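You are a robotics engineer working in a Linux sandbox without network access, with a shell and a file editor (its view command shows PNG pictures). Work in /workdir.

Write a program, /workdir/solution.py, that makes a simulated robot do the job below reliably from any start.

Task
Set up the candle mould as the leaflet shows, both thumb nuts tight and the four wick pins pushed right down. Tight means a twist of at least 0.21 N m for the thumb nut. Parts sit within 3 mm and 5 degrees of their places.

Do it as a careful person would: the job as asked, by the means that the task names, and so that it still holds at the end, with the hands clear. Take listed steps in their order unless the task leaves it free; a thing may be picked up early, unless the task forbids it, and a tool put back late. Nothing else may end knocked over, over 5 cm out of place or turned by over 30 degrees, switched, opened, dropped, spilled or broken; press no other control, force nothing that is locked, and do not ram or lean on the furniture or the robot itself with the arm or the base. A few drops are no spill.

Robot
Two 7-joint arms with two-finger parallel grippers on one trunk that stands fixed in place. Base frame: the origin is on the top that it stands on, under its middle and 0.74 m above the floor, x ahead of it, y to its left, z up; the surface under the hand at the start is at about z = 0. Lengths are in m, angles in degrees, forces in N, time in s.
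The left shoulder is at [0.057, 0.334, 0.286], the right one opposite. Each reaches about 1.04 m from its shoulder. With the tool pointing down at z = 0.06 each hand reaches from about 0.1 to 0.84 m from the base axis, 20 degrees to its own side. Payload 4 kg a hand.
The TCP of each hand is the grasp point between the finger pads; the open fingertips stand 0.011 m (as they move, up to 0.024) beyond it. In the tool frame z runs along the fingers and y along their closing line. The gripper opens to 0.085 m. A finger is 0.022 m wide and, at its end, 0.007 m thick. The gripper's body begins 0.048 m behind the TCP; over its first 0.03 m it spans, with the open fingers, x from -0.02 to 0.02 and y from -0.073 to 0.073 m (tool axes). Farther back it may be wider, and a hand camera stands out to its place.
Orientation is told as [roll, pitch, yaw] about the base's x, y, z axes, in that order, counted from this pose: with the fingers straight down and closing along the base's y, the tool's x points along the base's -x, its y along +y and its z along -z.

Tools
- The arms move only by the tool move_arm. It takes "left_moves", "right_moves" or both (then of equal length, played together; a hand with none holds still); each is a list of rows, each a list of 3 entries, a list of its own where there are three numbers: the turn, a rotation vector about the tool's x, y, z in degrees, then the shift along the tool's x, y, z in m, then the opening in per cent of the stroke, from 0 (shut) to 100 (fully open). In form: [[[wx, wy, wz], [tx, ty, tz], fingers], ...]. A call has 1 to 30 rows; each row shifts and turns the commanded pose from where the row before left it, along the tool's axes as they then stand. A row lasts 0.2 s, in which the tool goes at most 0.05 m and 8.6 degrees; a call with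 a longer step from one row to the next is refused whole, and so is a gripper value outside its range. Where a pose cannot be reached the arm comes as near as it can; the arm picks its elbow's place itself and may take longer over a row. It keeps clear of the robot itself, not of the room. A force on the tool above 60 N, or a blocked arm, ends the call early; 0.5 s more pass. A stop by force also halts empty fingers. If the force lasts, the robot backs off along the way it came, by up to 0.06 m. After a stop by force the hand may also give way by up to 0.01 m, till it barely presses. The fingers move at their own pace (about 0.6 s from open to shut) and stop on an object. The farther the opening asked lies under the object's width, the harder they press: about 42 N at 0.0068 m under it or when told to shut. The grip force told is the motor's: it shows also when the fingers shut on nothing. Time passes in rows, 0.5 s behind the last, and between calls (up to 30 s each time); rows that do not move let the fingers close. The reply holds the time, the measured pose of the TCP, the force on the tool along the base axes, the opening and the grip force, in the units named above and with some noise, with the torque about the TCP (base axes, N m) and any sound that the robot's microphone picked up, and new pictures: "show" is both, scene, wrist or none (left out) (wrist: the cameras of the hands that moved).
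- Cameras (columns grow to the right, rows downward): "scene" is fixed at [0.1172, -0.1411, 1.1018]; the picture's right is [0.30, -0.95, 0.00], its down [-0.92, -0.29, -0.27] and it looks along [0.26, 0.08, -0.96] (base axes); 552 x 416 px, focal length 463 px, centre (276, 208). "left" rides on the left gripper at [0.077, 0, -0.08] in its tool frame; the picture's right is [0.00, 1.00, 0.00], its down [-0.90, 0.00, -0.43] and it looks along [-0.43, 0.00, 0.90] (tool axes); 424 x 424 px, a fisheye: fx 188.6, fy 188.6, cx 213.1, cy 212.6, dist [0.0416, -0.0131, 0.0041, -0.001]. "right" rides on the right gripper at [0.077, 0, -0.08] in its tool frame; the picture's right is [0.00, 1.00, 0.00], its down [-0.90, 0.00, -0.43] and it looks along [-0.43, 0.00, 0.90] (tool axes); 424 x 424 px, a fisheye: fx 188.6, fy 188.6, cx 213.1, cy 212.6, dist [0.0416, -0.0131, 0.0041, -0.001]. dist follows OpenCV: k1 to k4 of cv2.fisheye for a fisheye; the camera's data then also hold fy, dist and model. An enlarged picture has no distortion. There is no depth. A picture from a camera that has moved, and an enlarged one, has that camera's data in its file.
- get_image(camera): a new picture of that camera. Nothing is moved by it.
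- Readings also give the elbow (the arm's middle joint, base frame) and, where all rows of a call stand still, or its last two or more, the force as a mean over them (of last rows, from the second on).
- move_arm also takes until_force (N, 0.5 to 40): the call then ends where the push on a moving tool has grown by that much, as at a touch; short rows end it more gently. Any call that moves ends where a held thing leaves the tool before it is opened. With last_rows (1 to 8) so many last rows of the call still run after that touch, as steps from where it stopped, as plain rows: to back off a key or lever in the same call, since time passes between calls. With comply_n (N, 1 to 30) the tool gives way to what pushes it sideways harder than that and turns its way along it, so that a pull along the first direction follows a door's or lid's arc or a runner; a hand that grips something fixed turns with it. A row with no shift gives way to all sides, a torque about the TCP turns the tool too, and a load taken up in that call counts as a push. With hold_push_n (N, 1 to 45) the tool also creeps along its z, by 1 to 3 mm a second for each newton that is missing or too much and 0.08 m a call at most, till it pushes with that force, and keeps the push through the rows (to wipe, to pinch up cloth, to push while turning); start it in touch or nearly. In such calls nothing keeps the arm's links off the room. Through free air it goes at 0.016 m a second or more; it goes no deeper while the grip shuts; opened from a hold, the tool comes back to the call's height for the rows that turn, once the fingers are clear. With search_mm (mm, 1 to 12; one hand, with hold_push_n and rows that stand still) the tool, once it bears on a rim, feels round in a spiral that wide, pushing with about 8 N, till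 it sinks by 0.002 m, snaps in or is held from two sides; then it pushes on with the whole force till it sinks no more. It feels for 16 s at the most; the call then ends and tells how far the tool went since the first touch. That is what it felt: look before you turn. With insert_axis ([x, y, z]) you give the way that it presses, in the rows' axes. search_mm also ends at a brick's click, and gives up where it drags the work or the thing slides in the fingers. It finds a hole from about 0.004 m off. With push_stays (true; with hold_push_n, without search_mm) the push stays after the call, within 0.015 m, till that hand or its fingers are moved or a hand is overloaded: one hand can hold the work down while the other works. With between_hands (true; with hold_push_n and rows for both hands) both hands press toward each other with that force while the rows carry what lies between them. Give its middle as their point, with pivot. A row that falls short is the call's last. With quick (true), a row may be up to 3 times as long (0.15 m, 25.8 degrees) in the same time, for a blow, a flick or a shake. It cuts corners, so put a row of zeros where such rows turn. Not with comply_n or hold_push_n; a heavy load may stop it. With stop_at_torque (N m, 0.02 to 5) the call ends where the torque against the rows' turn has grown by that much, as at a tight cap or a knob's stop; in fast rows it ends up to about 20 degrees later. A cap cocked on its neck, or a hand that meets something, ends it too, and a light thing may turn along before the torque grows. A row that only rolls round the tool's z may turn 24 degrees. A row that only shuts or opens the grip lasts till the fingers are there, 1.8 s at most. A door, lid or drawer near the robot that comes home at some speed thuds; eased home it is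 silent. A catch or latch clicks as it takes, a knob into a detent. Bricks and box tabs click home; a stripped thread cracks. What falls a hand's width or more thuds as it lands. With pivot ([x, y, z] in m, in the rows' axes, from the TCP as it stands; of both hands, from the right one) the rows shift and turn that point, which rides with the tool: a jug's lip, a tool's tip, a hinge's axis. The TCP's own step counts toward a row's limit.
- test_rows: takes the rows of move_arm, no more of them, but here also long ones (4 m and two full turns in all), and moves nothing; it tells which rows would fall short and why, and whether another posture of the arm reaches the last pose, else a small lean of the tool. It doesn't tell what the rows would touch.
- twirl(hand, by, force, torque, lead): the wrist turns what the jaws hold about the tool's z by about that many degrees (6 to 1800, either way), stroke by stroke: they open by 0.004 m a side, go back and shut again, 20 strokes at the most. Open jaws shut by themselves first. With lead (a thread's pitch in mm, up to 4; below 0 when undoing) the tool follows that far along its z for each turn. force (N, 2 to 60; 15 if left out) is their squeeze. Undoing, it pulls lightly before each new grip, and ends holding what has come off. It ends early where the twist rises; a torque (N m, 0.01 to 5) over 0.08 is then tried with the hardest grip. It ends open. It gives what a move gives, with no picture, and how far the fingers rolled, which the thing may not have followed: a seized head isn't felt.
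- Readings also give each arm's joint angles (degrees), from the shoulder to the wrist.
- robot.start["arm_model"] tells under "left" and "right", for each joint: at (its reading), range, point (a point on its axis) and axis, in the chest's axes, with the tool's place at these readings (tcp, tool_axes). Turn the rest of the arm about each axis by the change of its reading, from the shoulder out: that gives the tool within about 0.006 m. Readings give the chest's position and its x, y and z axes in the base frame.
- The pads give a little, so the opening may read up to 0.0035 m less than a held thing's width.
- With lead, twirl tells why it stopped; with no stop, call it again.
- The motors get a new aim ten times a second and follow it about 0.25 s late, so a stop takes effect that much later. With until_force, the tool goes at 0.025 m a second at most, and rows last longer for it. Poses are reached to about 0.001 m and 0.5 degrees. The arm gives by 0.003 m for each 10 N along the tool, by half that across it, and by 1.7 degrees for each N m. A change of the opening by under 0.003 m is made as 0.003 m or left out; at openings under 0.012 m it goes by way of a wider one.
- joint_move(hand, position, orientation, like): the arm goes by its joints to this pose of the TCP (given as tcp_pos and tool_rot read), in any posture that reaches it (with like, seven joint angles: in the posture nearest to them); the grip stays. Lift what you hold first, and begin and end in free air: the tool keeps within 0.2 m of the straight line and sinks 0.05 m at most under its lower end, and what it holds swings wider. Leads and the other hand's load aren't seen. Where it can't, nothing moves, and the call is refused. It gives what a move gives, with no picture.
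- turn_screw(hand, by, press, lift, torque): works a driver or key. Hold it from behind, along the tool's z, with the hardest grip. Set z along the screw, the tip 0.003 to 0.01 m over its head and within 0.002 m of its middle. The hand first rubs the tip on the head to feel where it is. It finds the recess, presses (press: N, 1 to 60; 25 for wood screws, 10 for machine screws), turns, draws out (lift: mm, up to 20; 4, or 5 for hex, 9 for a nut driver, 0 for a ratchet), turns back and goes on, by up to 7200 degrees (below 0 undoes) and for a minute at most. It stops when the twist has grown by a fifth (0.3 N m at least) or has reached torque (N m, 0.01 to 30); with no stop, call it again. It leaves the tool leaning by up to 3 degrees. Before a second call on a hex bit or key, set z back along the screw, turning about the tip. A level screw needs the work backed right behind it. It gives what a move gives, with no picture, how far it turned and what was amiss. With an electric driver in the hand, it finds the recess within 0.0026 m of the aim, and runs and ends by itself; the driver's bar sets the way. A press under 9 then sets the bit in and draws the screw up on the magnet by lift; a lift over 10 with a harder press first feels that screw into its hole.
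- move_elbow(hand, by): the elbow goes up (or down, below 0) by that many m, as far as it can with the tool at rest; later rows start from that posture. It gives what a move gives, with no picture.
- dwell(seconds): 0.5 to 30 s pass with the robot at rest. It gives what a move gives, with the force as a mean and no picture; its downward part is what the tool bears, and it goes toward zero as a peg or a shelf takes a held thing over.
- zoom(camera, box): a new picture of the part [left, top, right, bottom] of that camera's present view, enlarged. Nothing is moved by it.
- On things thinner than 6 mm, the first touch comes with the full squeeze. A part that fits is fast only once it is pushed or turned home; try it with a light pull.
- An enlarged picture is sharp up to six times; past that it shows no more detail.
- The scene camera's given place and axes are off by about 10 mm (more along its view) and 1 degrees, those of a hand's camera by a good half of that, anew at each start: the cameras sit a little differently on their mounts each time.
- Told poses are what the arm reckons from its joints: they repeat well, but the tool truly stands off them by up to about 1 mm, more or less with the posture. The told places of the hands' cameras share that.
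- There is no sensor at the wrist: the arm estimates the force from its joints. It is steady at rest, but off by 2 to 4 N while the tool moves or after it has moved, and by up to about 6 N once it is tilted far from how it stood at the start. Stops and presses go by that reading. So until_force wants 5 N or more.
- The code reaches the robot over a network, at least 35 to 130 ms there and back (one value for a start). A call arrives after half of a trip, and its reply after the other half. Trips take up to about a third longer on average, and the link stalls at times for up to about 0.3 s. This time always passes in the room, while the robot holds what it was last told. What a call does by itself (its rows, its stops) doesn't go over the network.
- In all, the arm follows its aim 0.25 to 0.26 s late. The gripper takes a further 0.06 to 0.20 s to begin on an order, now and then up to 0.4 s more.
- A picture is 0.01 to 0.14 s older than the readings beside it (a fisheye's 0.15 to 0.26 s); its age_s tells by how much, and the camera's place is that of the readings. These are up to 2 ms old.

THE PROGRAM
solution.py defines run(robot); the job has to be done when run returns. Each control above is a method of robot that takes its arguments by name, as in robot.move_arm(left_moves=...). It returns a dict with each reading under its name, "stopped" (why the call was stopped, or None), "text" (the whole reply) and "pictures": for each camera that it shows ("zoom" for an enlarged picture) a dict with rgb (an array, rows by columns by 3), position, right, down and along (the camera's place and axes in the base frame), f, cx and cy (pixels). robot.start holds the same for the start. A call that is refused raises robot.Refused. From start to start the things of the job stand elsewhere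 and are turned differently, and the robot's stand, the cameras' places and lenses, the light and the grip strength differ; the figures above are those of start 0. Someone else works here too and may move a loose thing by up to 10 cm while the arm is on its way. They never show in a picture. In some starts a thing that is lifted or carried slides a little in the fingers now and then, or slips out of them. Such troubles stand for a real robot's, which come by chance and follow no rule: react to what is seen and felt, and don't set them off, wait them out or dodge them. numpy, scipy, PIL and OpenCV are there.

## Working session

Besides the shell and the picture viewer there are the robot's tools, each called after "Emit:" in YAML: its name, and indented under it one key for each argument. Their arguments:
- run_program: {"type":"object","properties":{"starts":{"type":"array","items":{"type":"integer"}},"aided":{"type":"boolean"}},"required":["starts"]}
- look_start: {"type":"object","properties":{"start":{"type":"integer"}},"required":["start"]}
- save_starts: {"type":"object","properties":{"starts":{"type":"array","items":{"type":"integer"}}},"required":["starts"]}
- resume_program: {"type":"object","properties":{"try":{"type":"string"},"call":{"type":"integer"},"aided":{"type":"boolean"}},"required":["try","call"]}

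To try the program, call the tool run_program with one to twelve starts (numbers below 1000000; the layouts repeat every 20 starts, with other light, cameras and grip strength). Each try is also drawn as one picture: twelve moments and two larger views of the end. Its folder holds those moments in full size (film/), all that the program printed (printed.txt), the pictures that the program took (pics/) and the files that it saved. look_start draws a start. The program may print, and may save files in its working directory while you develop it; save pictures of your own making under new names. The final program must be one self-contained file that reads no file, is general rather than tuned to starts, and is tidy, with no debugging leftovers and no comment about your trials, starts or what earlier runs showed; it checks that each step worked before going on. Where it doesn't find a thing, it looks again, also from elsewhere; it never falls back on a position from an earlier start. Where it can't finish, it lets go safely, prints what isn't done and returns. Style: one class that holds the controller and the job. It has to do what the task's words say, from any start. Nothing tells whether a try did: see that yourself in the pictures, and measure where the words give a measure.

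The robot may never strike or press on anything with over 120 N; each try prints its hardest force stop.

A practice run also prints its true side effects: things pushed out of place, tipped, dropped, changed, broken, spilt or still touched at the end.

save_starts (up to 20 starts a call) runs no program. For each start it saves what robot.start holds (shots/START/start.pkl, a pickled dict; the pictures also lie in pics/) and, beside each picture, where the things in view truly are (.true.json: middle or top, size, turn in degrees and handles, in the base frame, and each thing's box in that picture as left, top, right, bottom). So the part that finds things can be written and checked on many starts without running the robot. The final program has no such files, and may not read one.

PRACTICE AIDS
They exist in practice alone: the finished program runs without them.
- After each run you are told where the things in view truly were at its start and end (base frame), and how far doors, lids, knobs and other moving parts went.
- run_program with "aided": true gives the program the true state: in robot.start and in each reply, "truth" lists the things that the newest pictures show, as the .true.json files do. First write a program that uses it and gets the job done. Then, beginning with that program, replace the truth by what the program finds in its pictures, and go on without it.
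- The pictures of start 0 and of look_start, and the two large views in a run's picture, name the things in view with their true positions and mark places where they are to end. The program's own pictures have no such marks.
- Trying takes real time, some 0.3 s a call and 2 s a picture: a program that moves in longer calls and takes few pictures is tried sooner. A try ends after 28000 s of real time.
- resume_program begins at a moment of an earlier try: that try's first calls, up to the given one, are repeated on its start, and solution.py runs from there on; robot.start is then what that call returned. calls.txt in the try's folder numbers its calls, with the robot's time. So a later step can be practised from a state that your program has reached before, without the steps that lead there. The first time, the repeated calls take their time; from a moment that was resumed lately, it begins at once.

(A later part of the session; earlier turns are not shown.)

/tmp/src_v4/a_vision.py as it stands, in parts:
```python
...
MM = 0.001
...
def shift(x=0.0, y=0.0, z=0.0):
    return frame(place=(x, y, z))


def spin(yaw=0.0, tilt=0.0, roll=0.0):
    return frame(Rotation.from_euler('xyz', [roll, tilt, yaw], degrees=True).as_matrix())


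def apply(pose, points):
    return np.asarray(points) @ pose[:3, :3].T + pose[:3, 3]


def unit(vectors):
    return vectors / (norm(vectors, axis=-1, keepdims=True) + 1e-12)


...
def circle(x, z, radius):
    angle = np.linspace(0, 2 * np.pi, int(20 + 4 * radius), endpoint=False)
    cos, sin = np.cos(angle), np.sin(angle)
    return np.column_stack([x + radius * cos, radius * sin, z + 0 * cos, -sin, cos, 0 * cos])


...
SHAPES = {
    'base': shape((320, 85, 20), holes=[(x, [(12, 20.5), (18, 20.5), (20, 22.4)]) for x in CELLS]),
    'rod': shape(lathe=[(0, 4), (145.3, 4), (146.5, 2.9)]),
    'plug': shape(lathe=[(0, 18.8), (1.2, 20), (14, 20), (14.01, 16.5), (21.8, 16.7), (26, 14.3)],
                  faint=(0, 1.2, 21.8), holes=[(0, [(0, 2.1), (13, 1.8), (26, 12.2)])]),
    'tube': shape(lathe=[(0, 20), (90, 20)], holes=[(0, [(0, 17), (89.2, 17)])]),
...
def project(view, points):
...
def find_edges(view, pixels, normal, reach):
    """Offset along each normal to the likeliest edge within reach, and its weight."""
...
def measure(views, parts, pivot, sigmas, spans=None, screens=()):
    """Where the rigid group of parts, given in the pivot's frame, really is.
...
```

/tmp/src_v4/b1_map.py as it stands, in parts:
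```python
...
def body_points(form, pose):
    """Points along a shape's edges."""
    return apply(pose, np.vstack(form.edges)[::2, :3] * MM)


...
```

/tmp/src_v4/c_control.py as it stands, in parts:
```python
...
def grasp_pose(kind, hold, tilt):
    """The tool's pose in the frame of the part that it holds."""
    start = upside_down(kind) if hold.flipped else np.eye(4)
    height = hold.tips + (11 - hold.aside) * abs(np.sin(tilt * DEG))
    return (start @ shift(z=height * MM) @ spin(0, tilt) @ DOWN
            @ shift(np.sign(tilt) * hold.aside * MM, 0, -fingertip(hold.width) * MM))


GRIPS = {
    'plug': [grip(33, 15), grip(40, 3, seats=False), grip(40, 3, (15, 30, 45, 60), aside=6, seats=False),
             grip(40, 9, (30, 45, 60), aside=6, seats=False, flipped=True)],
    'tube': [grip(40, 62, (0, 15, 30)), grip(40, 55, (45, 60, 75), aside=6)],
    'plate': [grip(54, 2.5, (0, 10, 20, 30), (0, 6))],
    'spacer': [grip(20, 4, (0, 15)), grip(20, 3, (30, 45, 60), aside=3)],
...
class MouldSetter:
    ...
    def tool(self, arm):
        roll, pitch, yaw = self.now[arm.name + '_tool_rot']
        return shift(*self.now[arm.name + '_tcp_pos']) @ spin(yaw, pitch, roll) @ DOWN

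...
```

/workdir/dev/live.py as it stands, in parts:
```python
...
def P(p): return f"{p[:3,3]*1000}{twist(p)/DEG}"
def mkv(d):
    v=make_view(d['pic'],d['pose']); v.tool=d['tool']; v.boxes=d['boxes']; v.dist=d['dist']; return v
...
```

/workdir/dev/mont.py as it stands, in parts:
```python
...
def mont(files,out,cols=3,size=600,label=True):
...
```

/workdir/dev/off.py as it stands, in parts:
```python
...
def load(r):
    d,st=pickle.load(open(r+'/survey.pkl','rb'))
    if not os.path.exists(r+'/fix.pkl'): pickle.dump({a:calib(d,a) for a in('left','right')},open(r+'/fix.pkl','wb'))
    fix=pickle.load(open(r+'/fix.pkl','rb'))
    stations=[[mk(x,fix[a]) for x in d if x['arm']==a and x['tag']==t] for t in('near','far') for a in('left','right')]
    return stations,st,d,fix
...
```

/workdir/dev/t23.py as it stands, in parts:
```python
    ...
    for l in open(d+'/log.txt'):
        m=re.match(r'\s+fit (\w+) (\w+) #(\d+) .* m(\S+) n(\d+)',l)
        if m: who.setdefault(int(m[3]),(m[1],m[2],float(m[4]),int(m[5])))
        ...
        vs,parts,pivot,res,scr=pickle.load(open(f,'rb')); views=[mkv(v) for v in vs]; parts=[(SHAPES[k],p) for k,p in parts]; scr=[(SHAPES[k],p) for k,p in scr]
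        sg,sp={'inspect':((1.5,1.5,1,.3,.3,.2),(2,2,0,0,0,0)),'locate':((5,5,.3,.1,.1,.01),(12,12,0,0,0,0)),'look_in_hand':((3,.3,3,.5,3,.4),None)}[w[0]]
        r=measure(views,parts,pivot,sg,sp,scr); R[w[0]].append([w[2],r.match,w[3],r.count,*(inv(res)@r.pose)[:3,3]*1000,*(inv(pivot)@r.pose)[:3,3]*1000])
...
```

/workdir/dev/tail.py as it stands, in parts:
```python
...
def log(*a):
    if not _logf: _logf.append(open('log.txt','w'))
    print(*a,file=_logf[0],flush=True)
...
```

View /workdir/v/a.png

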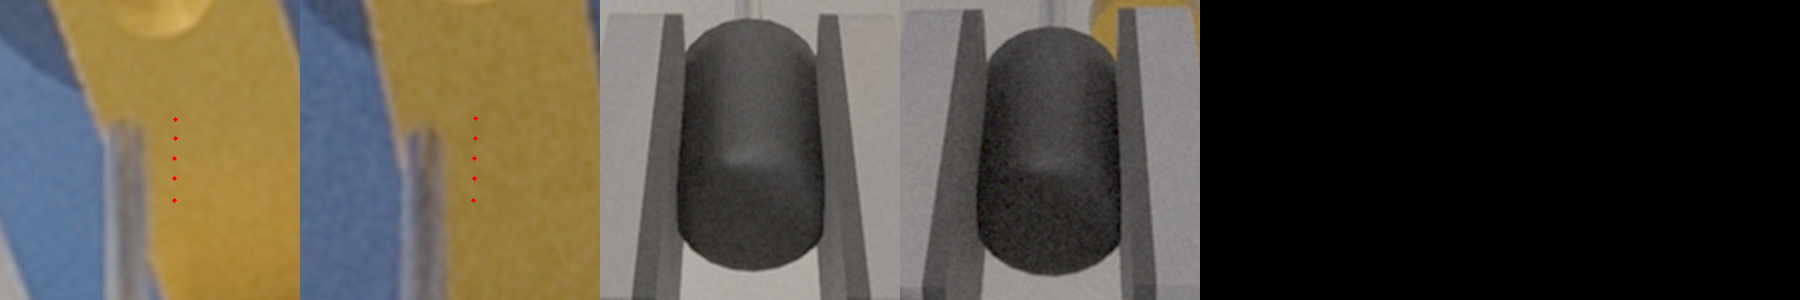

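```bash
cd /workdir && python - <<'E'
exec(open('/workdir/dev/live.py').read())
sys.path.insert(0,'/workdir/dev'); from mont import mont
ims=[]
for f in ['019_start146/f0853','019_start146/f0874','019_start146/f0878','019_start146/f0882','019_start132/f0621','019_start132/f0634']:
    vs,parts,pivot,res,scr=pickle.load(open('runs/'+f+'.pkl','rb')); im=vs[0]['pic']['rgb']; print(im.shape,vs[0]['pic']['f'])
    ims.append(((im[:,:,::-1]/255.)**.7*255).astype(np.uint8))
mont(ims,'v/a.png',3,560)
E
grep -n -A75 '#853' runs/019_start146/log.txt | grep -v 'fit look_in' | cut -c1-170 | head -70
```

```text
(424, 424, 3) 625.6
(424, 424, 3) 598.7
(424, 424, 3) 594.8
(424, 424, 3) 594.8
(424, 424, 3) 614.8
(424, 424, 3) 604.3
840-    fit locate_base base #854 [ 0.9 -0.4 -0.3][ 0. -0. -0.] m0.72 n876
841-      #856 t1482 move_ r until=9 [352.9 110.2 324.8] [   1.2   -1.2 -102.3] F[-0.3  1.5  0.1] T[-2 17  8] w13.9 g44 
843-      #858 t1484 move_ r until=9 [353.3 110.9 320.1] [   1.    -3.4 -102.7] F[ 1.1  0.7 -0.6] T[ 2 35 -4] w13.9 g44 
844-      #859 t1485 move_ r until=9 [352.8 111.6 320.3] [   0.7   -3.  -102.7] F[ 0.4  0.1 -0.1] T[15 26 -7] w13.9 g44 
845-      #860 t1486 move_ r until=9 [354.  110.9 320.1] [   0.7   -3.  -102.7] F[-0.1  0.7 -0.1] T[-3 17 -7] w13.9 g44 
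846-  line_up 0s pin [  0.2  -0.1 137.8]
847-      #861 t1488 move_ r until=7 [353.2 111.7 315.8] [   0.8   -2.9 -102.7] F[-1.1  0.4  6.4] T[-1 10 -8] w13.9 g44 
848-      #862 t1489 move_ r until=11 [353.  112.7 315.9] [   1.    -2.8 -102.6] F[-0.8  0.3 13.3] T[ 6 27  1] w13.9 g44 
852-      #864 t1490 move_ r  [353.8 111.1 315.7] [   0.9   -2.9 -102.6] F[0.  1.9 1.7] T[ 4 18  9] w13.9 g44 
853-      #865 t1492 move_ r until=9 [354.  116.7 325.1] [   0.8   -4.  -102.6] F[0.  0.4 0.3] T[25 16 -3] w13.9 g44 
855-      #867 t1493 move_ r until=9 [354.1 116.9 321.5] [   0.8   -4.  -102.6] F[ 0.3 -0.8 -1.1] T[27 14  1] w13.9 g44 
856-      #868 t1494 move_ r until=9 [355.  116.8 320.9] [   0.2   -3.8 -102.6] F[ 0.3  0.5 -0.4] T[ -5  25 -19] w13.9 g44 
857-  line_up 0s pin [ -0.3   0.4 137.7]
858-      #869 t1496 move_ r until=7 [354.7 116.8 315.7] [   0.2   -3.8 -102.6] F[-0.2 -0.9  6. ] T[ 20   2 -10] w13.9 g43 
859-      #870 t1497 move_ r until=11 [354.1 118.3 315.4] [   0.5   -4.  -102.6] F[-0.3 -0.6 11.3] T[ 22  10 -11] w13.9 g44 
863-      #872 t1498 move_ r  [354.2 117.1 317.7] [   0.8   -4.  -102.6] F[-0.2 -0.5  0.4] T[31  9 -8] w13.9 g44 
864-      #873 t1500 move_ r until=9 [352.2 108.4 326.1] [   0.4   -4.2 -102.6] F[-0.6  0.1 -0.8] T[17 16  5] w13.9 g44 
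868-      #875 t1501 move_ r until=9 [352.1 107.7 322. ] [   0.6   -4.6 -102.6] F[-0.6 -0.3  0.4] T[36 16 -3] w13.9 g44 
869-  line_up 0s pin [ -0.1  -0.3 138.6]
870-      #876 t1503 move_ r until=7 [353.5 107.1 315.2] [   0.2   -4.9 -102.6] F[-0.1  0.3  4.6] T[ 8 29  4] w13.9 g43 
871-      #877 t1504 move_ r until=11 [352.6 108.3 315.2] [   0.6   -4.4 -103.1] F[0.  1.9 9.2] T[-13  27  -7] w13.9 g43 
875-  engage 1s pin nudge [ 5.1 -0.1  0. ][-0. -0.  0.] at [  1.    2.3 131.2]
876-      #879 t1506 move_ r until=7 [352.5 108.5 314.9] [   0.7   -4.1 -103.1] F[0.1 0.1 0.8] T[11 14 -6] w13.9 g44 stopped in row 3 (right hand): TOUCH
880-      #881 t1508 move_ r until=12 [352.8 108.8 314.3] [   0.4   -4.  -103.1] F[ 0.2 -0.1 -0.3] T[17  7  0] w13.9 g44 stopped in row 4 (right hand): TOUCH
884-      #883 t1510 move_ r  [352.7 108.3 314.1] [   0.4   -4.6 -103.1] F[-1.1  1.4  3.6] T[ -2 -11   8] w13.9 g44 
885-      #884 t1512 move_ r until=12 [352.5 108.8 313.6] [   0.2   -4.8 -103.1] F[-1.1  0.6  0.4] T[ 1 16 -6] w13.9 g44 stopped in row 4 (right hand): TOUCH
889-      #886 t1514 move_ r  [352.5 108.6 313.5] [   0.3   -4.6 -103.1] F[-0.5  0.6  5.1] T[14 10 -5] w13.9 g44 
890-      #887 t1516 move_ r until=12 [353.3 108.3 312.8] [   0.3   -4.7 -103.1] F[ 0.  -0.4  0.9] T[17 26  5] w13.9 g44 stopped in row 4 (right hand): TOUCH
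894-      #889 t1518 move_ r until=14 [354. 113. 329.] [  -0.2   -2.6 -102.5] F[-0.2  0.3 -0.4] T[9 2 4] w13.9 g43 
895-!! lower: RuntimeError the pin sticks above its seat
896-!! install: RuntimeError the pin sticks above its seat
897-      #890 t1519 move_ r  [353.1 113.  349.1] [  -0.2   -2.6 -102.4] F[-0.1  1.1 -0.3] T[ 7  3 -9] w13.9 g44 
898-      #891 t1520 move_ r  [354.3 112.8 367.5] [  -0.2   -2.5 -102.5] F[-0.1  1.1 -0.3] T[-3 10 -9] w13.9 g43 
899-      #892 t1529 joint r  [353.4 108.4 362.5] [ 0.1  0.3 87.4] F[0.5 0.2 0. ] T[30 23 -4] w13.9 g44 
903-    fit locate_base base #895 [-1.8  0.  -0.1][0. 0. 0.] m0.71 n1114
904-      #897 t1534 move_ r until=9 [352.1 100.5 328.4] [-0.4 -2.4 87.5] F[-0.1 -0.7  1. ] T[20  3 13] w13.9 g44 
908-      #899 t1536 move_ r until=9 [352.  100.3 324.6] [-0.4 -2.4 87.5] F[ 0.5 -0.1  0.7] T[16 12 13] w13.9 g44 
909-      #900 t1537 move_ r until=9 [352.  101.3 323.7] [-0.6 -1.9 87.5] F[ 0.7  0.5 -0.8] T[13  9 23] w13.9 g44 
910-  line_up 0s pin [  0.1   0.4 137.7]
911-      #901 t1539 move_ r until=7 [352.9 100.5 315.4] [-0.6 -1.9 87.5] F[ 0.6  0.2 -0.3] T[15 21  1] w13.9 g44 
```

View /workdir/v/a.png

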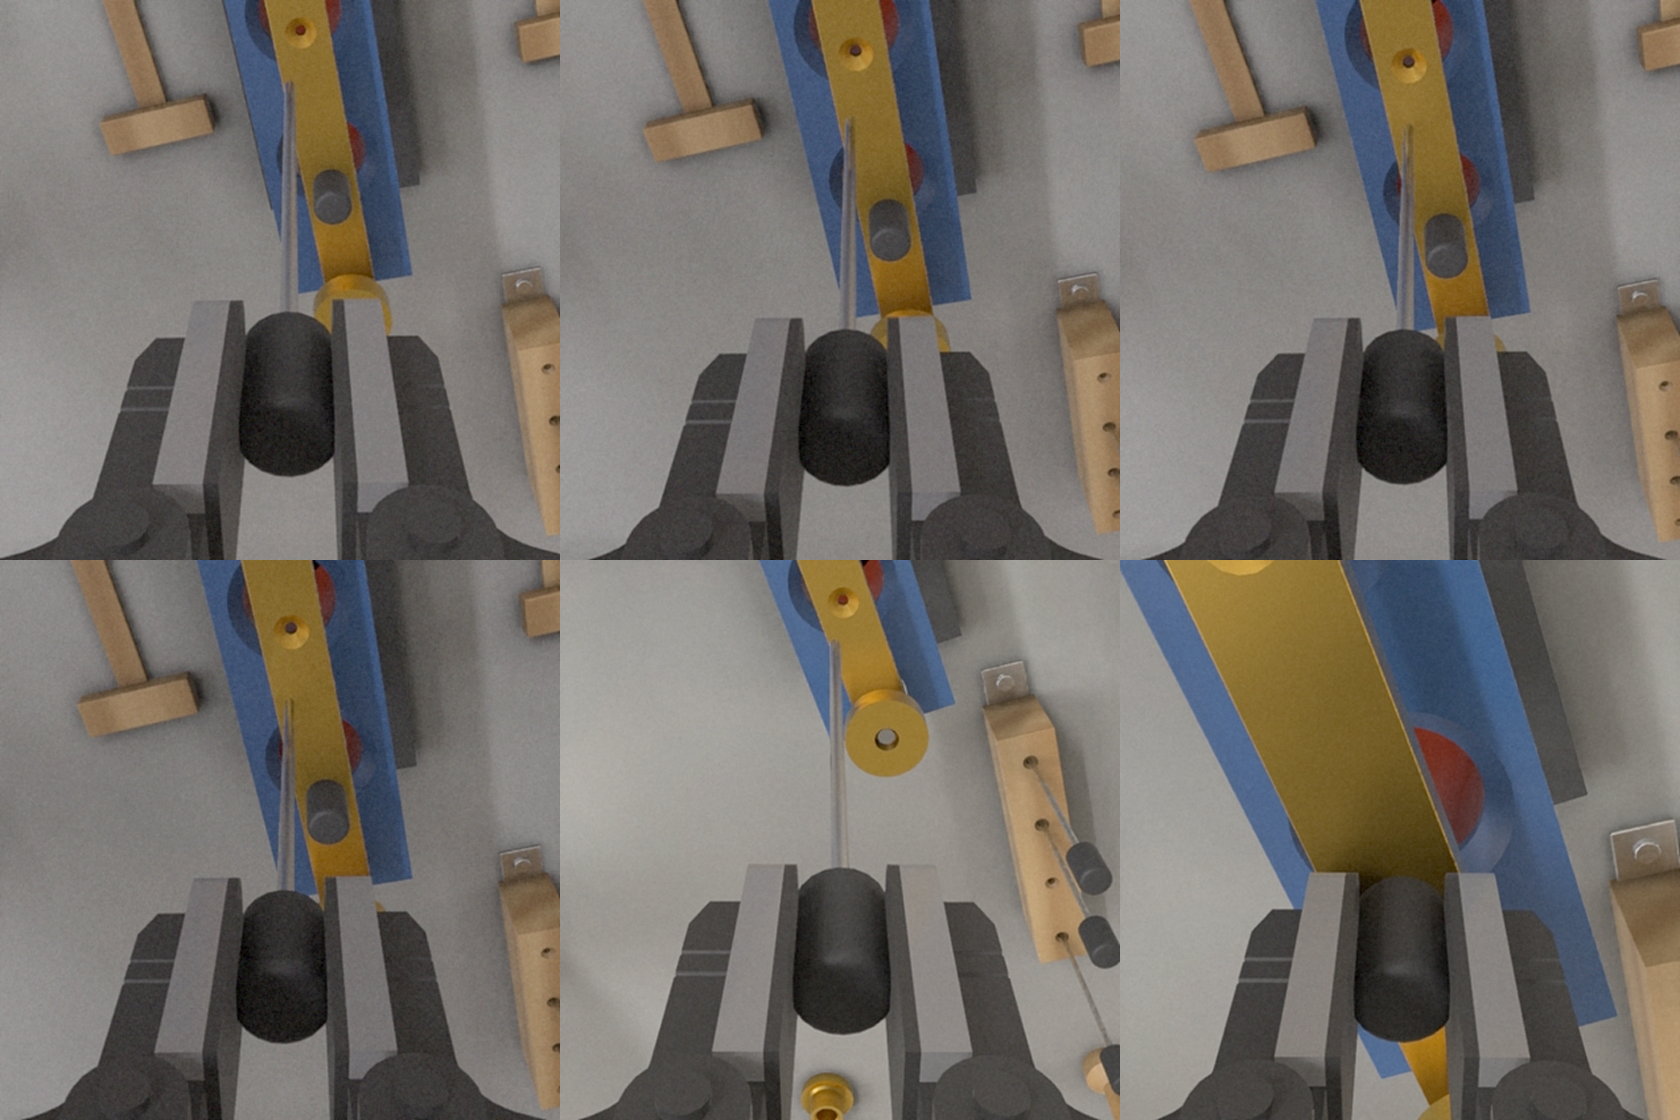

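```bash
cd /workdir && python - <<'E'
exec(open('/workdir/dev/live.py').read())
sys.path.insert(0,'/workdir/dev'); from mont import mont
ims=[]
for f in ['019_start146/f0853','019_start146/f0874','019_start146/f0878','019_start146/f0898','019_start132/f0621','019_start132/f0658']:
    vs,parts,pivot,res,scr=pickle.load(open('runs/'+f+'.pkl','rb')); v=mkv(vs[0]); im=vs[0]['pic']['rgb']
    im=((im[:,:,::-1]/255.)**.7*255).astype(np.uint8).copy()
    pose=res@parts[0][1]; print(f,P(inv(v.tool)@pose),P(pose),'head',apply(inv(v.tool)@pose,(0,0,.145))*1000)
    im=cv2.resize(im,None,fx=3,fy=3,interpolation=cv2.INTER_CUBIC)
    for z in (0,10,20,30):
        u=(project(v,apply(pose,(0,0,z*MM)))+.5)*3; cv2.line(im,(int(u[0])+14,int(u[1])),(int(u[0])+30,int(u[1])),(0,0,255) if z else (0,255,0),1)
    ims.append(im[0:640,340:980])
mont(ims,'v/a.png',3,560)
E
```

```text
019_start146/f0853 [  2.5  -2.2 163.1][  -0.  -178.4   -1.4] [351.1 110.1 199.7][   0.6    2.  -102.8] head [-1.6  0.1 18.1]
019_start146/f0874 [  8.5  -1.  164.5][  -0.  -175.4   -0.6] [351.6 104.8 161.4][   0.3    0.3 -102.6] head [-3.1  0.  20. ]
019_start146/f0878 [ 10.   -0.8 165. ][  -0.  -174.6   -0.5] [352.9 105.5 149.9][   1.1    0.5 -103. ] head [-3.6 -0.  20.6]
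019_start146/f0898 [  0.1   0.9 167.3][   0.1 -178.     0.7] [352.6 107.4 161.3][ 0.4 -0.3 87.5] head [-4.9 -0.2 22.3]
019_start132/f0621 [  1.6  -1.1 162.6][   0.  -179.4   -0.6] [ 372.  -155.4  199.7][   0.4    0.9 -105. ] head [ 0.1 -0.  17.6]Traceback (most recent call last):
  File "<stdin>", line 5, in <module>
FileNotFoundError: [Errno 2] No such file or directory: 'runs/019_start132/f0658.pkl'
```

View /workdir/v/a.png

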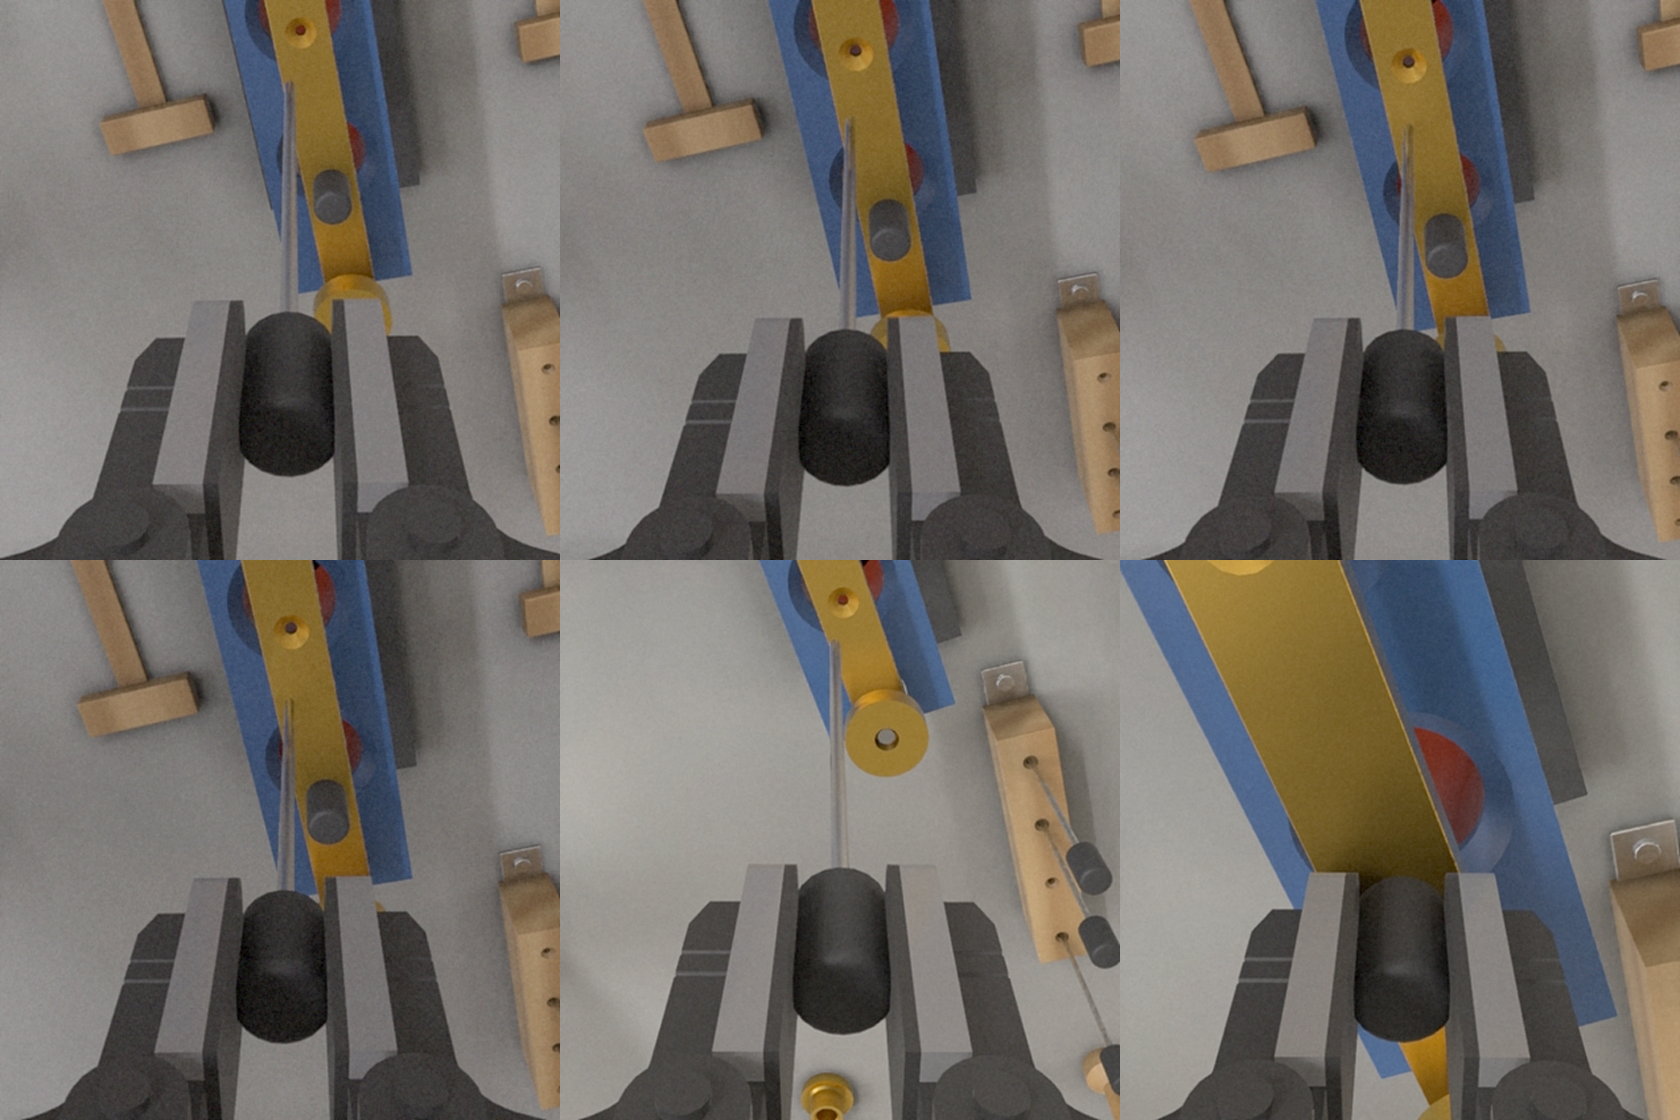

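```bash
cd /workdir && python - <<'E'
exec(open('/workdir/dev/live.py').read())
sys.path.insert(0,'/workdir/dev'); from mont import mont
ims=[]
for f in ['019_start146/f0853','019_start146/f0874','019_start146/f0878']:
    vs,parts,pivot,res,scr=pickle.load(open('runs/'+f+'.pkl','rb')); v=mkv(vs[0]); im=vs[0]['pic']['rgb']
    im=((im[:,:,::-1]/255.)**.7*255).astype(np.uint8).copy()
    pose=res@parts[0][1]
    im=cv2.resize(im,None,fx=3,fy=3,interpolation=cv2.INTER_CUBIC)
    for z in (0,10,20,30):
        u=(project(v,apply(pose,(0,0,z*MM)))+.5)*3; cv2.line(im,(int(u[0])+14,int(u[1])),(int(u[0])+30,int(u[1])),(0,0,255) if z else (0,255,0),1)
    for k,p in scr:
        if k in('bar','pin'):
            for u in (project(v,body_points(SHAPES[k],p))+.5)*3: cv2.circle(im,(int(u[0]),int(u[1])),1,(255,255,255),-1)
    ims.append(im[0:640,340:980])
mont(ims,'v/a.png',3,560)
E
```

```text
(no output)
```

View /workdir/v/a.png

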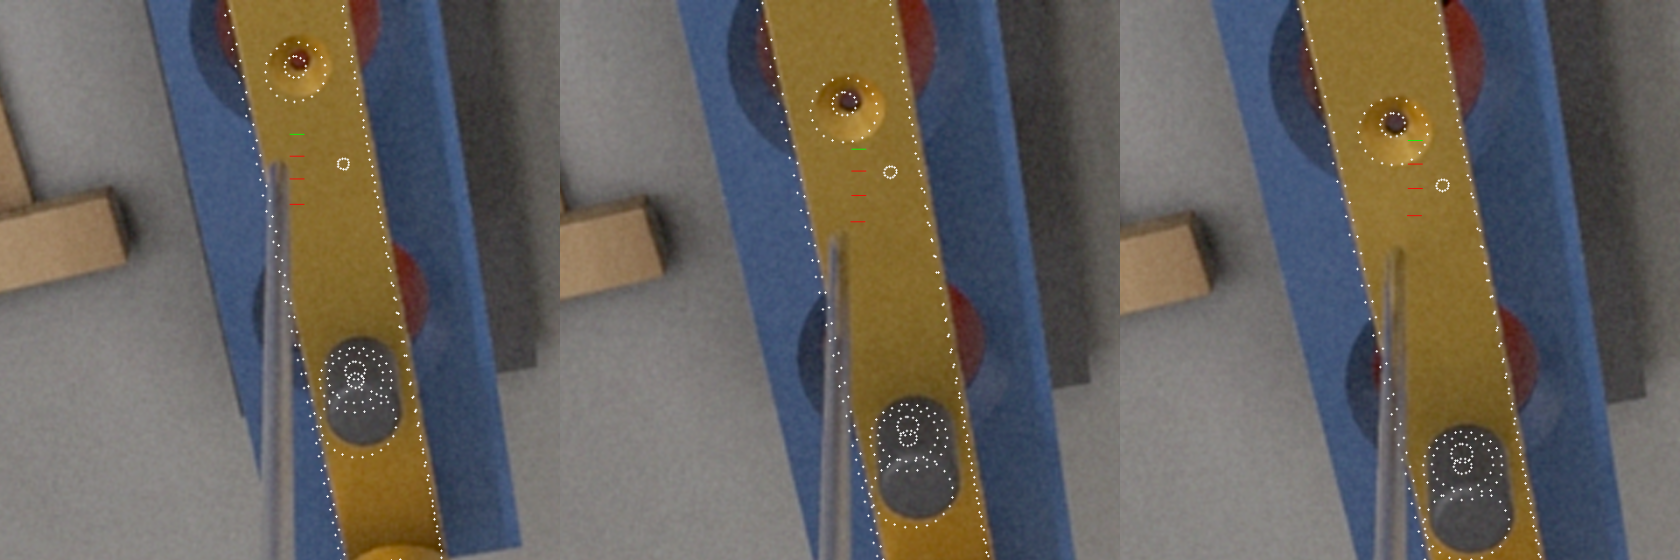

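```bash
cd /workdir && cat > dev/t24.py <<'E'
# pin tip finder on saved look_in_hand pictures
exec(open('/workdir/dev/live.py').read())
sys.path.insert(0,'/workdir/dev'); from mont import mont
import re
def pin_pitch(view, head):
    """By how much a held pin is swung about its head, from where its shaft is seen to end (degrees)."""
    pitches = np.linspace(-12, 12, 121)
    tips = np.array([apply(head @ spin(0, pitch), (0, 0, -0.145)) for pitch in pitches])
    sides = [project(view, tips + side * 1.5 * MM * head[:3, 1]) for side in (-1, 1)]
    strength = [find_edges(view, pixels, unit(sides[1] - sides[0]), 1)[1] for pixels in sides]
    outward = np.argsort(norm(sides[0] - project(view, head[:3, 3]), axis=1))
    k=np.cumsum(np.minimum(*strength)[outward] - 0.15).argmax()
    return pitches[outward[k]],np.array(strength)[:,outward]
ims=[]; n=0
for d in sys.argv[1:]:
    who={}
    for l in open(d+'/log.txt'):
        m=re.match(r'\s+fit (\w+) (\w+) #(\d+) .* m(\S+) n(\d+)',l)
        if m: who.setdefault(int(m[3]),(m[1],m[2]))
    for f in sorted(glob.glob(d+'/f*.pkl')):
        if who.get(int(f[-8:-4]))!=('look_in_hand','pin'): continue
        vs,parts,pivot,res,scr=pickle.load(open(f,'rb')); v=mkv(vs[0]); scr=[(SHAPES[k],p) for k,p in scr]
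        if v.tool[2,3]<.3: continue
        pose=v.tool@inv(grasp_pose('pin',GRIPS['pin'][0],0)); head=pose@shift(z=.145)
        r=measure([v],[(SHAPES['pin'],shift(z=-.145))],head,(.3,.3,3,.7,.01,.01),(0,0,5,1.5,0,0),scr)
        p,S=pin_pitch(v,r.pose); tip=apply(r.pose@spin(0,p),(0,0,-.145))
        print(f[5:],f'{v.tool[2,3]*1000:.0f}',P(inv(head)@r.pose),f'm{r.match:.2f} pitch {p:.1f} noise {v.noise:.0f}',''.join(str(min(9,int(x*10))) for x in S.min(0)[::2]))
        im=((v.pic['rgb'][:,:,::-1]/255.)**.7*255).astype(np.uint8).copy(); im=cv2.resize(im,None,fx=3,fy=3,interpolation=cv2.INTER_CUBIC)
        u=(project(v,tip)+.5)*3; cv2.line(im,(int(u[0])+14,int(u[1])),(int(u[0])+30,int(u[1])),(0,0,255),2)
        im=cv2.copyMakeBorder(im,150,150,150,150,0); im=im[int(u[1])+30:int(u[1])+270,int(u[0])+30:int(u[0])+270].copy(); cv2.putText(im,f[-13:-4],(4,16),0,.5,(0,255,0)); ims.append(im)
mont(ims[:40],'v/a.png',8,220)
E
python dev/t24.py runs/019_start132 runs/019_start137 runs/019_start146 runs/019_start138 runs/018_start132 runs/017_start120 runs/017_start121 runs/017_start125
```

```text
019_start132/f0621.pkl 362 [-0.1  0.1 -0.2][-0.9  0.  -0. ] m0.70 pitch -1.2 noise 168 0888888888888888870999998889000000000000088000000000000000000Traceback (most recent call last):
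  File "/workdir/dev/t24.py", line 28, in <module>
    im=((v.pic['rgb'][:,:,::-1]/255.)**.7*255).astype(np.uint8).copy(); im=cv2.resize(im,None,fx=3,fy=3,interpolation=cv2.INTER_CUBIC)
         ^^^^^
AttributeError: 'types.SimpleNamespace' object has no attribute 'pic'
```

View /workdir/v/a.png

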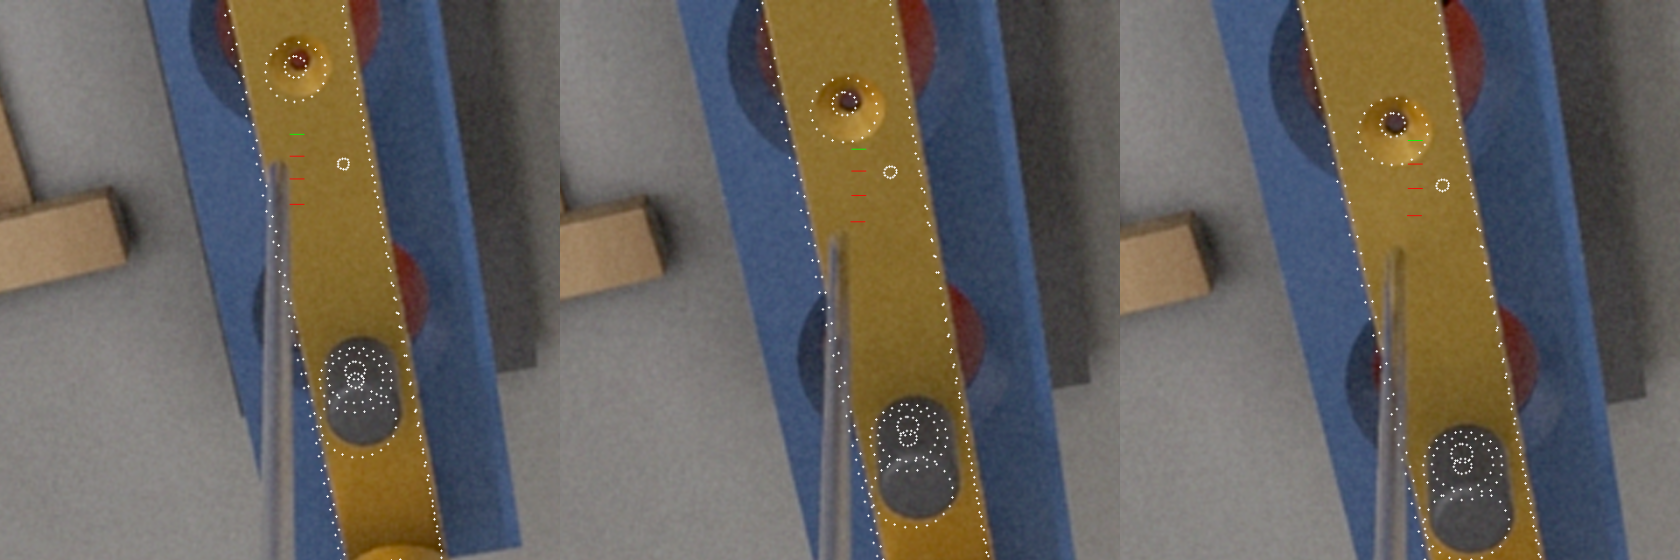

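```bash
cd /workdir && sed -i "s/((v.pic\['rgb'\]/((vs[0]['pic']['rgb']/" dev/t24.py && python dev/t24.py runs/019_start132 runs/019_start137 runs/019_start146 runs/019_start138 runs/018_start132 runs/017_start120 runs/017_start121 runs/017_start125
```

```text
019_start132/f0621.pkl 362 [-0.1  0.1 -0.2][-0.9  0.  -0. ] m0.70 pitch -1.2 noise 168 0888888888888888870999998889000000000000088000000000000000000
019_start132/f0625.pkl 325 [-0.1  0.1 -0.2][-0.8  0.  -0. ] m0.67 pitch -1.2 noise 166 8888808000000000000088888766000000000000000000000000000000000
019_start132/f0699.pkl 311 [0.  0.  0.9][-0.4 -0.  -0. ] m0.67 pitch 1.2 noise 182 7888800099900000999900999999000065000000000000000000000000000
019_start132/f0730.pkl 325 [-0.  -0.1 -0.1][ 0.7  0.  -0. ] m0.68 pitch -1.0 noise 156 9999999999999999999999999999000000000000000000000000000000000
019_start146/f0853.pkl 363 [0.2 0.2 1. ][-1. -0. -0.] m0.70 pitch -1.0 noise 211 8888008888880780888888888888000000000000000070000000000000000
019_start146/f0874.pkl 326 [0.2 0.1 0.9][-0.5 -0.  -0. ] m0.65 pitch -2.0 noise 210 8888888888000000007788877600000000000000000000000000000000000
019_start146/f0878.pkl 315 [0.1 0.1 0.8][-0.4 -0.  -0. ] m0.59 pitch -7.0 noise 213 8877777777777000000005500000000000000004000090000000000000000
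019_start146/f0882.pkl 314 [0.1 0.1 0.6][-0.2 -0.  -0. ] m0.56 pitch -8.0 noise 208 7666777776500000000000000000000000000000000000000000000000000
019_start146/f0885.pkl 314 [0.1 0.2 0.4][-0.2 -0.  -0. ] m0.54 pitch -12.0 noise 207 0000000000654000000000000000000000000000000000000000000000000
019_start146/f0888.pkl 313 [0.1 0.2 0.4][-0.1 -0.  -0. ] m0.48 pitch -12.0 noise 208 0000000000000000000000000000000000000040000980000000000000000
019_start146/f0898.pkl 328 [0.1 0.1 2.1][ 0.1 -0.  -0. ] m0.51 pitch -12.0 noise 220 0000000000000000000000000000000000009800000000000000000000000
019_start146/f0902.pkl 315 [0.1 0.1 2.3][0.4 0.  0. ] m0.45 pitch -12.0 noise 218 0000000000000000000000000000000980000000000000000000000000000
019_start146/f0904.pkl 314 [0.1 0.2 2.2][-0.1 -0.  -0. ] m0.49 pitch -12.0 noise 220 0000000000000000000000000000000000000000000000000000000000000
019_start146/f0906.pkl 314 [0.1 0.2 0.5][ 0.3 -0.  -0. ] m0.48 pitch -12.0 noise 217 0000000000000000000000000000099000000000000000000000000000000
019_start146/f0909.pkl 314 [0.1 0.3 0.7][ 0.4 -0.  -0. ] m0.47 pitch -12.0 noise 213 0000000000000000000000000000008000000000000000000000000000000
019_start146/f0912.pkl 314 [0.1 0.2 2.3][ 0.5 -0.  -0. ] m0.51 pitch -12.0 noise 220 0000000000000000000000000000000090000000000000000000000000000
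019_start146/f0918.pkl 363 [0.1 0.2 0.8][ 0.4 -0.  -0. ] m0.53 pitch -12.0 noise 219 0000000000000090000000000000000000000000000000000000000000000
019_start146/f0922.pkl 327 [0.1 0.3 0.9][ 0.4 -0.  -0. ] m0.51 pitch -12.0 noise 224 0000000000000000000000000000000000000000000000000000000000000
019_start146/f0925.pkl 314 [0.  0.3 2.6][ 0.2 -0.  -0. ] m0.54 pitch -12.0 noise 223 0000000000000000000000000000000000000000000000000000000000000
019_start146/f0927.pkl 313 [0.1 0.2 2.5][ 0.3 -0.  -0. ] m0.52 pitch -12.0 noise 218 0000000000000000000000000000000000000800000000000000000000000
019_start146/f0929.pkl 313 [0.1 0.2 2.4][ 0.5 -0.  -0. ] m0.51 pitch -12.0 noise 219 0000000000000000000000000000000000009800000000000000000000000
019_start146/f0932.pkl 313 [0.1 0.2 2.1][ 0.5 -0.  -0. ] m0.57 pitch -12.0 noise 213 0000000000000000000000000000000000000000000000000000000000000
019_start146/f0935.pkl 313 [0.1 0.2 2.3][ 0.6 -0.  -0. ] m0.55 pitch -12.0 noise 220 0000000000000000000000000000000000000880000000000000000000000
019_start146/f0941.pkl 363 [0.2 0.2 1.1][ 0.5 -0.  -0. ] m0.55 pitch -5.4 noise 222 0000000000000099900000000000000000000000000000000000000000000
019_start146/f0945.pkl 328 [0.1 0.1 1.1][ 0.5 -0.  -0. ] m0.44 pitch -12.0 noise 218 0000000000000000000000000000000000000000000000000000000000000
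019_start146/f0951.pkl 313 [0.1 0.3 1.1][ 0.4 -0.  -0. ] m0.52 pitch -12.0 noise 225 0000000000000000000000000000000000000009800000000000000000000
019_start146/f0953.pkl 313 [0.1 0.2 1.1][ 0.6 -0.  -0. ] m0.56 pitch -12.0 noise 218 0000000000000000000000000000000000000009800000000000000000000
019_start146/f0955.pkl 313 [0.2 0.2 1.2][ 0.4 -0.  -0. ] m0.50 pitch -5.0 noise 221 0000000000000009990000000000000000000009900000000000000000000
019_start146/f0958.pkl 313 [0.2 0.2 1.2][ 0.5 -0.  -0. ] m0.56 pitch -12.0 noise 219 0000000000000000000000000000000000000009900000000000000000000
019_start146/f0961.pkl 313 [0.1 0.2 1.3][ 0.5 -0.  -0. ] m0.50 pitch -12.0 noise 217 0000000000000000099000000000000000000008000000000000000000000
019_start146/f0967.pkl 363 [0.1 0.2 1.2][ 0.5 -0.  -0. ] m0.51 pitch -4.6 noise 221 0000000000000999999000000000000000000000000000000000000000000
019_start146/f0971.pkl 328 [0.1 0.2 1.2][ 0.5 -0.  -0. ] m0.48 pitch -5.0 noise 211 0000000000000999990000000000000000000000000000000000000000000
019_start146/f0977.pkl 313 [0.1 0.2 1.3][ 0.4 -0.  -0. ] m0.54 pitch -12.0 noise 215 0000000000000000000000000000000000000000080000000000000000000
019_start146/f0979.pkl 313 [0.1 0.3 1.3][ 0.3 -0.  -0. ] m0.51 pitch -12.0 noise 218 0000000000000000000000000000000000000000000000000000000000000
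019_start146/f0981.pkl 313 [0.2 0.2 1.4][ 0.4 -0.  -0. ] m0.57 pitch -3.8 noise 217 0000000000000009999990000000000000000000887000000000000000000
019_start146/f0984.pkl 313 [0.2 0.3 1.6][ 0.7 -0.  -0. ] m0.54 pitch -12.0 noise 221 0000000000000000000000000000000000000000000000000000000000000
019_start146/f0987.pkl 313 [0.2 0.2 1.6][ 0.5 -0.  -0. ] m0.52 pitch -3.4 noise 230 0000000000009999999999000000000000000000098000000000000000000
019_start146/f0993.pkl 363 [0.2 0.2 1.6][ 0.5 -0.  -0. ] m0.65 pitch -3.6 noise 216 0000000000000000999999000000000000000000000000000000000000000
019_start146/f0997.pkl 327 [0.2 0.2 1.6][ 0.4 -0.  -0. ] m0.64 pitch -12.0 noise 217 0000000000000000000000000000000000000000000000000000000000000
019_start146/f1001.pkl 313 [0.2 0.2 1.6][ 0.3 -0.  -0. ] m0.51 pitch -12.0 noise 218 0000000000000000000000000000000000000000000800000000000000000
019_start146/f1003.pkl 313 [0.2 0.2 1.6][ 0.4 -0.  -0. ] m0.59 pitch -12.0 noise 218 0000000000000000000000000000000000000000009900000000000000000
019_start146/f1005.pkl 313 [0.2 0.2 1.7][ 0.5 -0.  -0. ] m0.60 pitch -12.0 noise 220 0000000000000000000000000000000000000000009900000000000000000
019_start146/f1008.pkl 313 [0.2 0.3 1.9][ 0.4 -0.  -0. ] m0.61 pitch -12.0 noise 221 0000000000000000000000000000000000000000009800000000000000000
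019_start146/f1011.pkl 313 [0.2 0.2 2. ][ 0.5 -0.  -0. ] m0.71 pitch -1.8 noise 216 0000000000000000999999999900000000000000000870000000000000000
019_start146/f1017.pkl 363 [0.2 0.1 2. ][ 0.5 -0.  -0. ] m0.70 pitch -2.2 noise 223 0000000000000000999999999000000000000000000000000000000000000
019_start146/f1021.pkl 326 [ 0.2 -0.   2. ][ 0.5 -0.   0. ] m0.65 pitch -12.0 noise 217 0000000000000000000000999000000000000000000000000000000000000
019_start146/f1027.pkl 312 [0.2 0.2 2. ][ 0.3 -0.  -0. ] m0.70 pitch -12.0 noise 219 0000000000000900000000000000000000000000000000000000000000000
019_start146/f1029.pkl 312 [0.2 0.2 2.1][ 0.3 -0.  -0. ] m0.69 pitch -12.0 noise 220 0000000000000000000000000000000000000000000000000000000000000
019_start146/f1031.pkl 312 [0.2 0.2 2.1][ 0.3 -0.  -0. ] m0.67 pitch -12.0 noise 216 0000000000000090000000000000000000000000000000000000000000000
019_start146/f1034.pkl 312 [0.2 0.1 2.2][ 0.5 -0.  -0. ] m0.72 pitch -12.0 noise 216 0000000000000000000000000000000000000000000000000000000000000
019_start146/f1037.pkl 313 [0.2 0.2 2.3][ 0.5 -0.  -0. ] m0.79 pitch -1.0 noise 218 0000000000000000000000099999000000000000000000000000000000000
019_start146/f1043.pkl 363 [0.2 0.2 2.3][ 0.4 -0.  -0. ] m0.76 pitch -1.2 noise 225 0000000000000009999999999999000000000000000000000000000000000
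019_start146/f1047.pkl 326 [0.2 0.1 2.3][ 0.4 -0.  -0. ] m0.71 pitch -12.0 noise 220 0000000000000000099000000000000000000000000000000000000000000
019_start146/f1052.pkl 312 [0.2 0.2 2.3][ 0.4 -0.  -0. ] m0.76 pitch -12.0 noise 223 0000000000000000000000000000000000000000000000000000000000000
019_start146/f1054.pkl 312 [0.2 0.2 2.3][ 0.4 -0.  -0. ] m0.76 pitch -12.0 noise 218 0000000000000000000000500000000000000000000000000000000000000
019_start146/f1056.pkl 312 [0.2 0.2 2.4][ 0.3 -0.  -0. ] m0.74 pitch -0.4 noise 217 0000000000000000999999999999990000000000000000000000000000000
019_start146/f1059.pkl 312 [0.2 0.2 2.4][ 0.4 -0.  -0. ] m0.72 pitch -12.0 noise 221 0000000000000000000000500000000000000000000000000000000000000
019_start146/f1062.pkl 312 [0.2 0.2 2.5][ 0.5 -0.   0. ] m0.75 pitch -12.0 noise 215 0000000000000000000000000000000000000000000000000000000000000
019_start146/f1068.pkl 362 [0.1 0.2 2.5][ 0.4 -0.  -0. ] m0.72 pitch -0.8 noise 226 0000000000000009999999999999900000000000000000000000000000000
019_start146/f1072.pkl 326 [0.2 0.1 2.5][ 0.4 -0.  -0. ] m0.71 pitch -0.8 noise 218 0000000000000000099999999999900000000000000000000000000000000
019_start146/f1076.pkl 312 [0.1 0.1 2.5][ 0.3 -0.  -0. ] m0.71 pitch 0.0 noise 222 0000000000000009900000000999998000000000000000000000000000000
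019_start146/f1078.pkl 312 [0.1 0.  2.5][ 0.3 -0.  -0. ] m0.73 pitch 0.2 noise 222 0000000000000000999999999999990000000000000000000000000000000
019_start146/f1080.pkl 312 [0.1 0.  2.7][ 0.3 -0.  -0. ] m0.70 pitch 1.2 noise 221 0000000000000000099999000999999907000000000000000000000000000
019_start146/f1083.pkl 312 [0.1 0.  2.8][ 0.3 -0.  -0. ] m0.72 pitch 0.8 noise 216 0000000000000000009990000009999990000000000000000009000000000
019_start146/f1086.pkl 312 [0.1 0.  2.9][ 0.3 -0.  -0. ] m0.72 pitch 1.8 noise 221 0000000000000000000090000009999999800000020000000009000000000
019_start146/f1092.pkl 363 [0.1 0.1 2.9][ 0.3 -0.  -0. ] m0.76 pitch 0.8 noise 229 0000000000000000999999999999999990000000000700000000000000000
019_start146/f1096.pkl 324 [0.1 0.  2.9][ 0.3 -0.   0. ] m0.73 pitch -1.8 noise 214 0000000000000000009999999900000090000000000000000000000000000
019_start146/f1101.pkl 312 [0.1 0.1 2.9][ 0.1 -0.   0. ] m0.72 pitch 1.8 noise 215 0000000000000000099900000000009999900000000000000000000000000
019_start146/f1103.pkl 312 [0.1 0.1 3. ][ 0.3 -0.  -0. ] m0.72 pitch 2.0 noise 221 0000000000000000000999900000000999980000000000000000000000000
019_start146/f1105.pkl 312 [0.1 0.1 3.1][ 0.3 -0.  -0. ] m0.76 pitch 2.4 noise 216 0000000000000000000999999999999999997000000000000000000000000
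019_start146/f1108.pkl 312 [0.1 0.1 3.2][ 0.3 -0.  -0. ] m0.77 pitch 2.8 noise 212 0000000000000000000999999999999999999800000000000000000000000
019_start146/f1111.pkl 312 [0.1 0.1 3.4][ 0.3 -0.  -0. ] m0.75 pitch 3.4 noise 219 0000000000000000000999999999999999999980000000000000000000000
019_start146/f1117.pkl 362 [0.  0.1 3.4][ 0.1  0.  -0. ] m0.66 pitch 2.2 noise 212 0445444543333445400000065002345000340002000000000000000000000
019_start138/f0872.pkl 363 [0.1 0.2 0.4][ 0.4 -0.  -0. ] m0.63 pitch -10.0 noise 139 9999990000000000090000000000000000000000000000000000000000000
019_start138/f0876.pkl 324 [ 0.2 -0.   0.3][ 0.8 -0.   0. ] m0.60 pitch 5.0 noise 144 0000000000000000009999999800000000008887705000000000000000000
019_start138/f0882.pkl 310 [0.2 0.  0.2][ 0.6 -0.   0. ] m0.59 pitch 2.6 noise 136 0000000000000009999080099900009888876000000000000000000000000Traceback (most recent call last):
  File "/workdir/dev/t24.py", line 22, in <module>
    vs,parts,pivot,res,scr=pickle.load(open(f,'rb')); v=mkv(vs[0]); scr=[(SHAPES[k],p) for k,p in scr]
    ^^^^^^^^^^^^^^^^^^^^^^
ValueError: not enough values to unpack (expected 5, got 4)
```

```bash
cd /workdir && python - <<'E'
exec(open('/workdir/dev/live.py').read())
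sys.path.insert(0,'/workdir/dev'); from mont import mont
ims=[]
for f in ['019_start146/f0888','019_start146/f0918','019_start146/f0967','019_start146/f1043','019_start146/f1092','019_start146/f1117','019_start138/f0872','019_start138/f0876']:
    vs,parts,pivot,res,scr=pickle.load(open('runs/'+f+'.pkl','rb')); im=vs[0]['pic']['rgb']
    ims.append(((im[:,:,::-1]/255.)**.7*255).astype(np.uint8))
mont(ims,'v/a.png',4,424)
E
grep -E '^!!|DROP|TRUTH|=====' runs/019_start146/log.txt | tail -22 | cut -c1-200
```

```text
  install 4s =========== pin -90 done at call 835, t 1445, real 3641 cpu 270
!! lower: RuntimeError the pin sticks above its seat
!! install: RuntimeError the pin sticks above its seat
!! lower: RuntimeError the pin sticks above its seat
!! install: RuntimeError the pin sticks above its seat
!! lower: RuntimeError the pin sticks above its seat
!! install: RuntimeError the pin sticks above its seat
!! lower: RuntimeError the pin sticks above its seat
!! install: RuntimeError the pin sticks above its seat
!! lower: RuntimeError the pin sticks above its seat
!! install: RuntimeError the pin sticks above its seat
!! lower: RuntimeError the pin sticks above its seat
!! install: RuntimeError the pin sticks above its seat
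!! lower: RuntimeError the pin sticks above its seat
!! install: RuntimeError the pin sticks above its seat
!! lower: RuntimeError the pin sticks above its seat
!! install: RuntimeError the pin sticks above its seat
!! lower: RuntimeError the pin sticks above its seat
!! install: RuntimeError the pin sticks above its seat
!! lower: RuntimeError the pin sticks above its seat
!! install: RuntimeError the pin sticks above its seat
!! persist: RuntimeError the pin sticks above its seat
```

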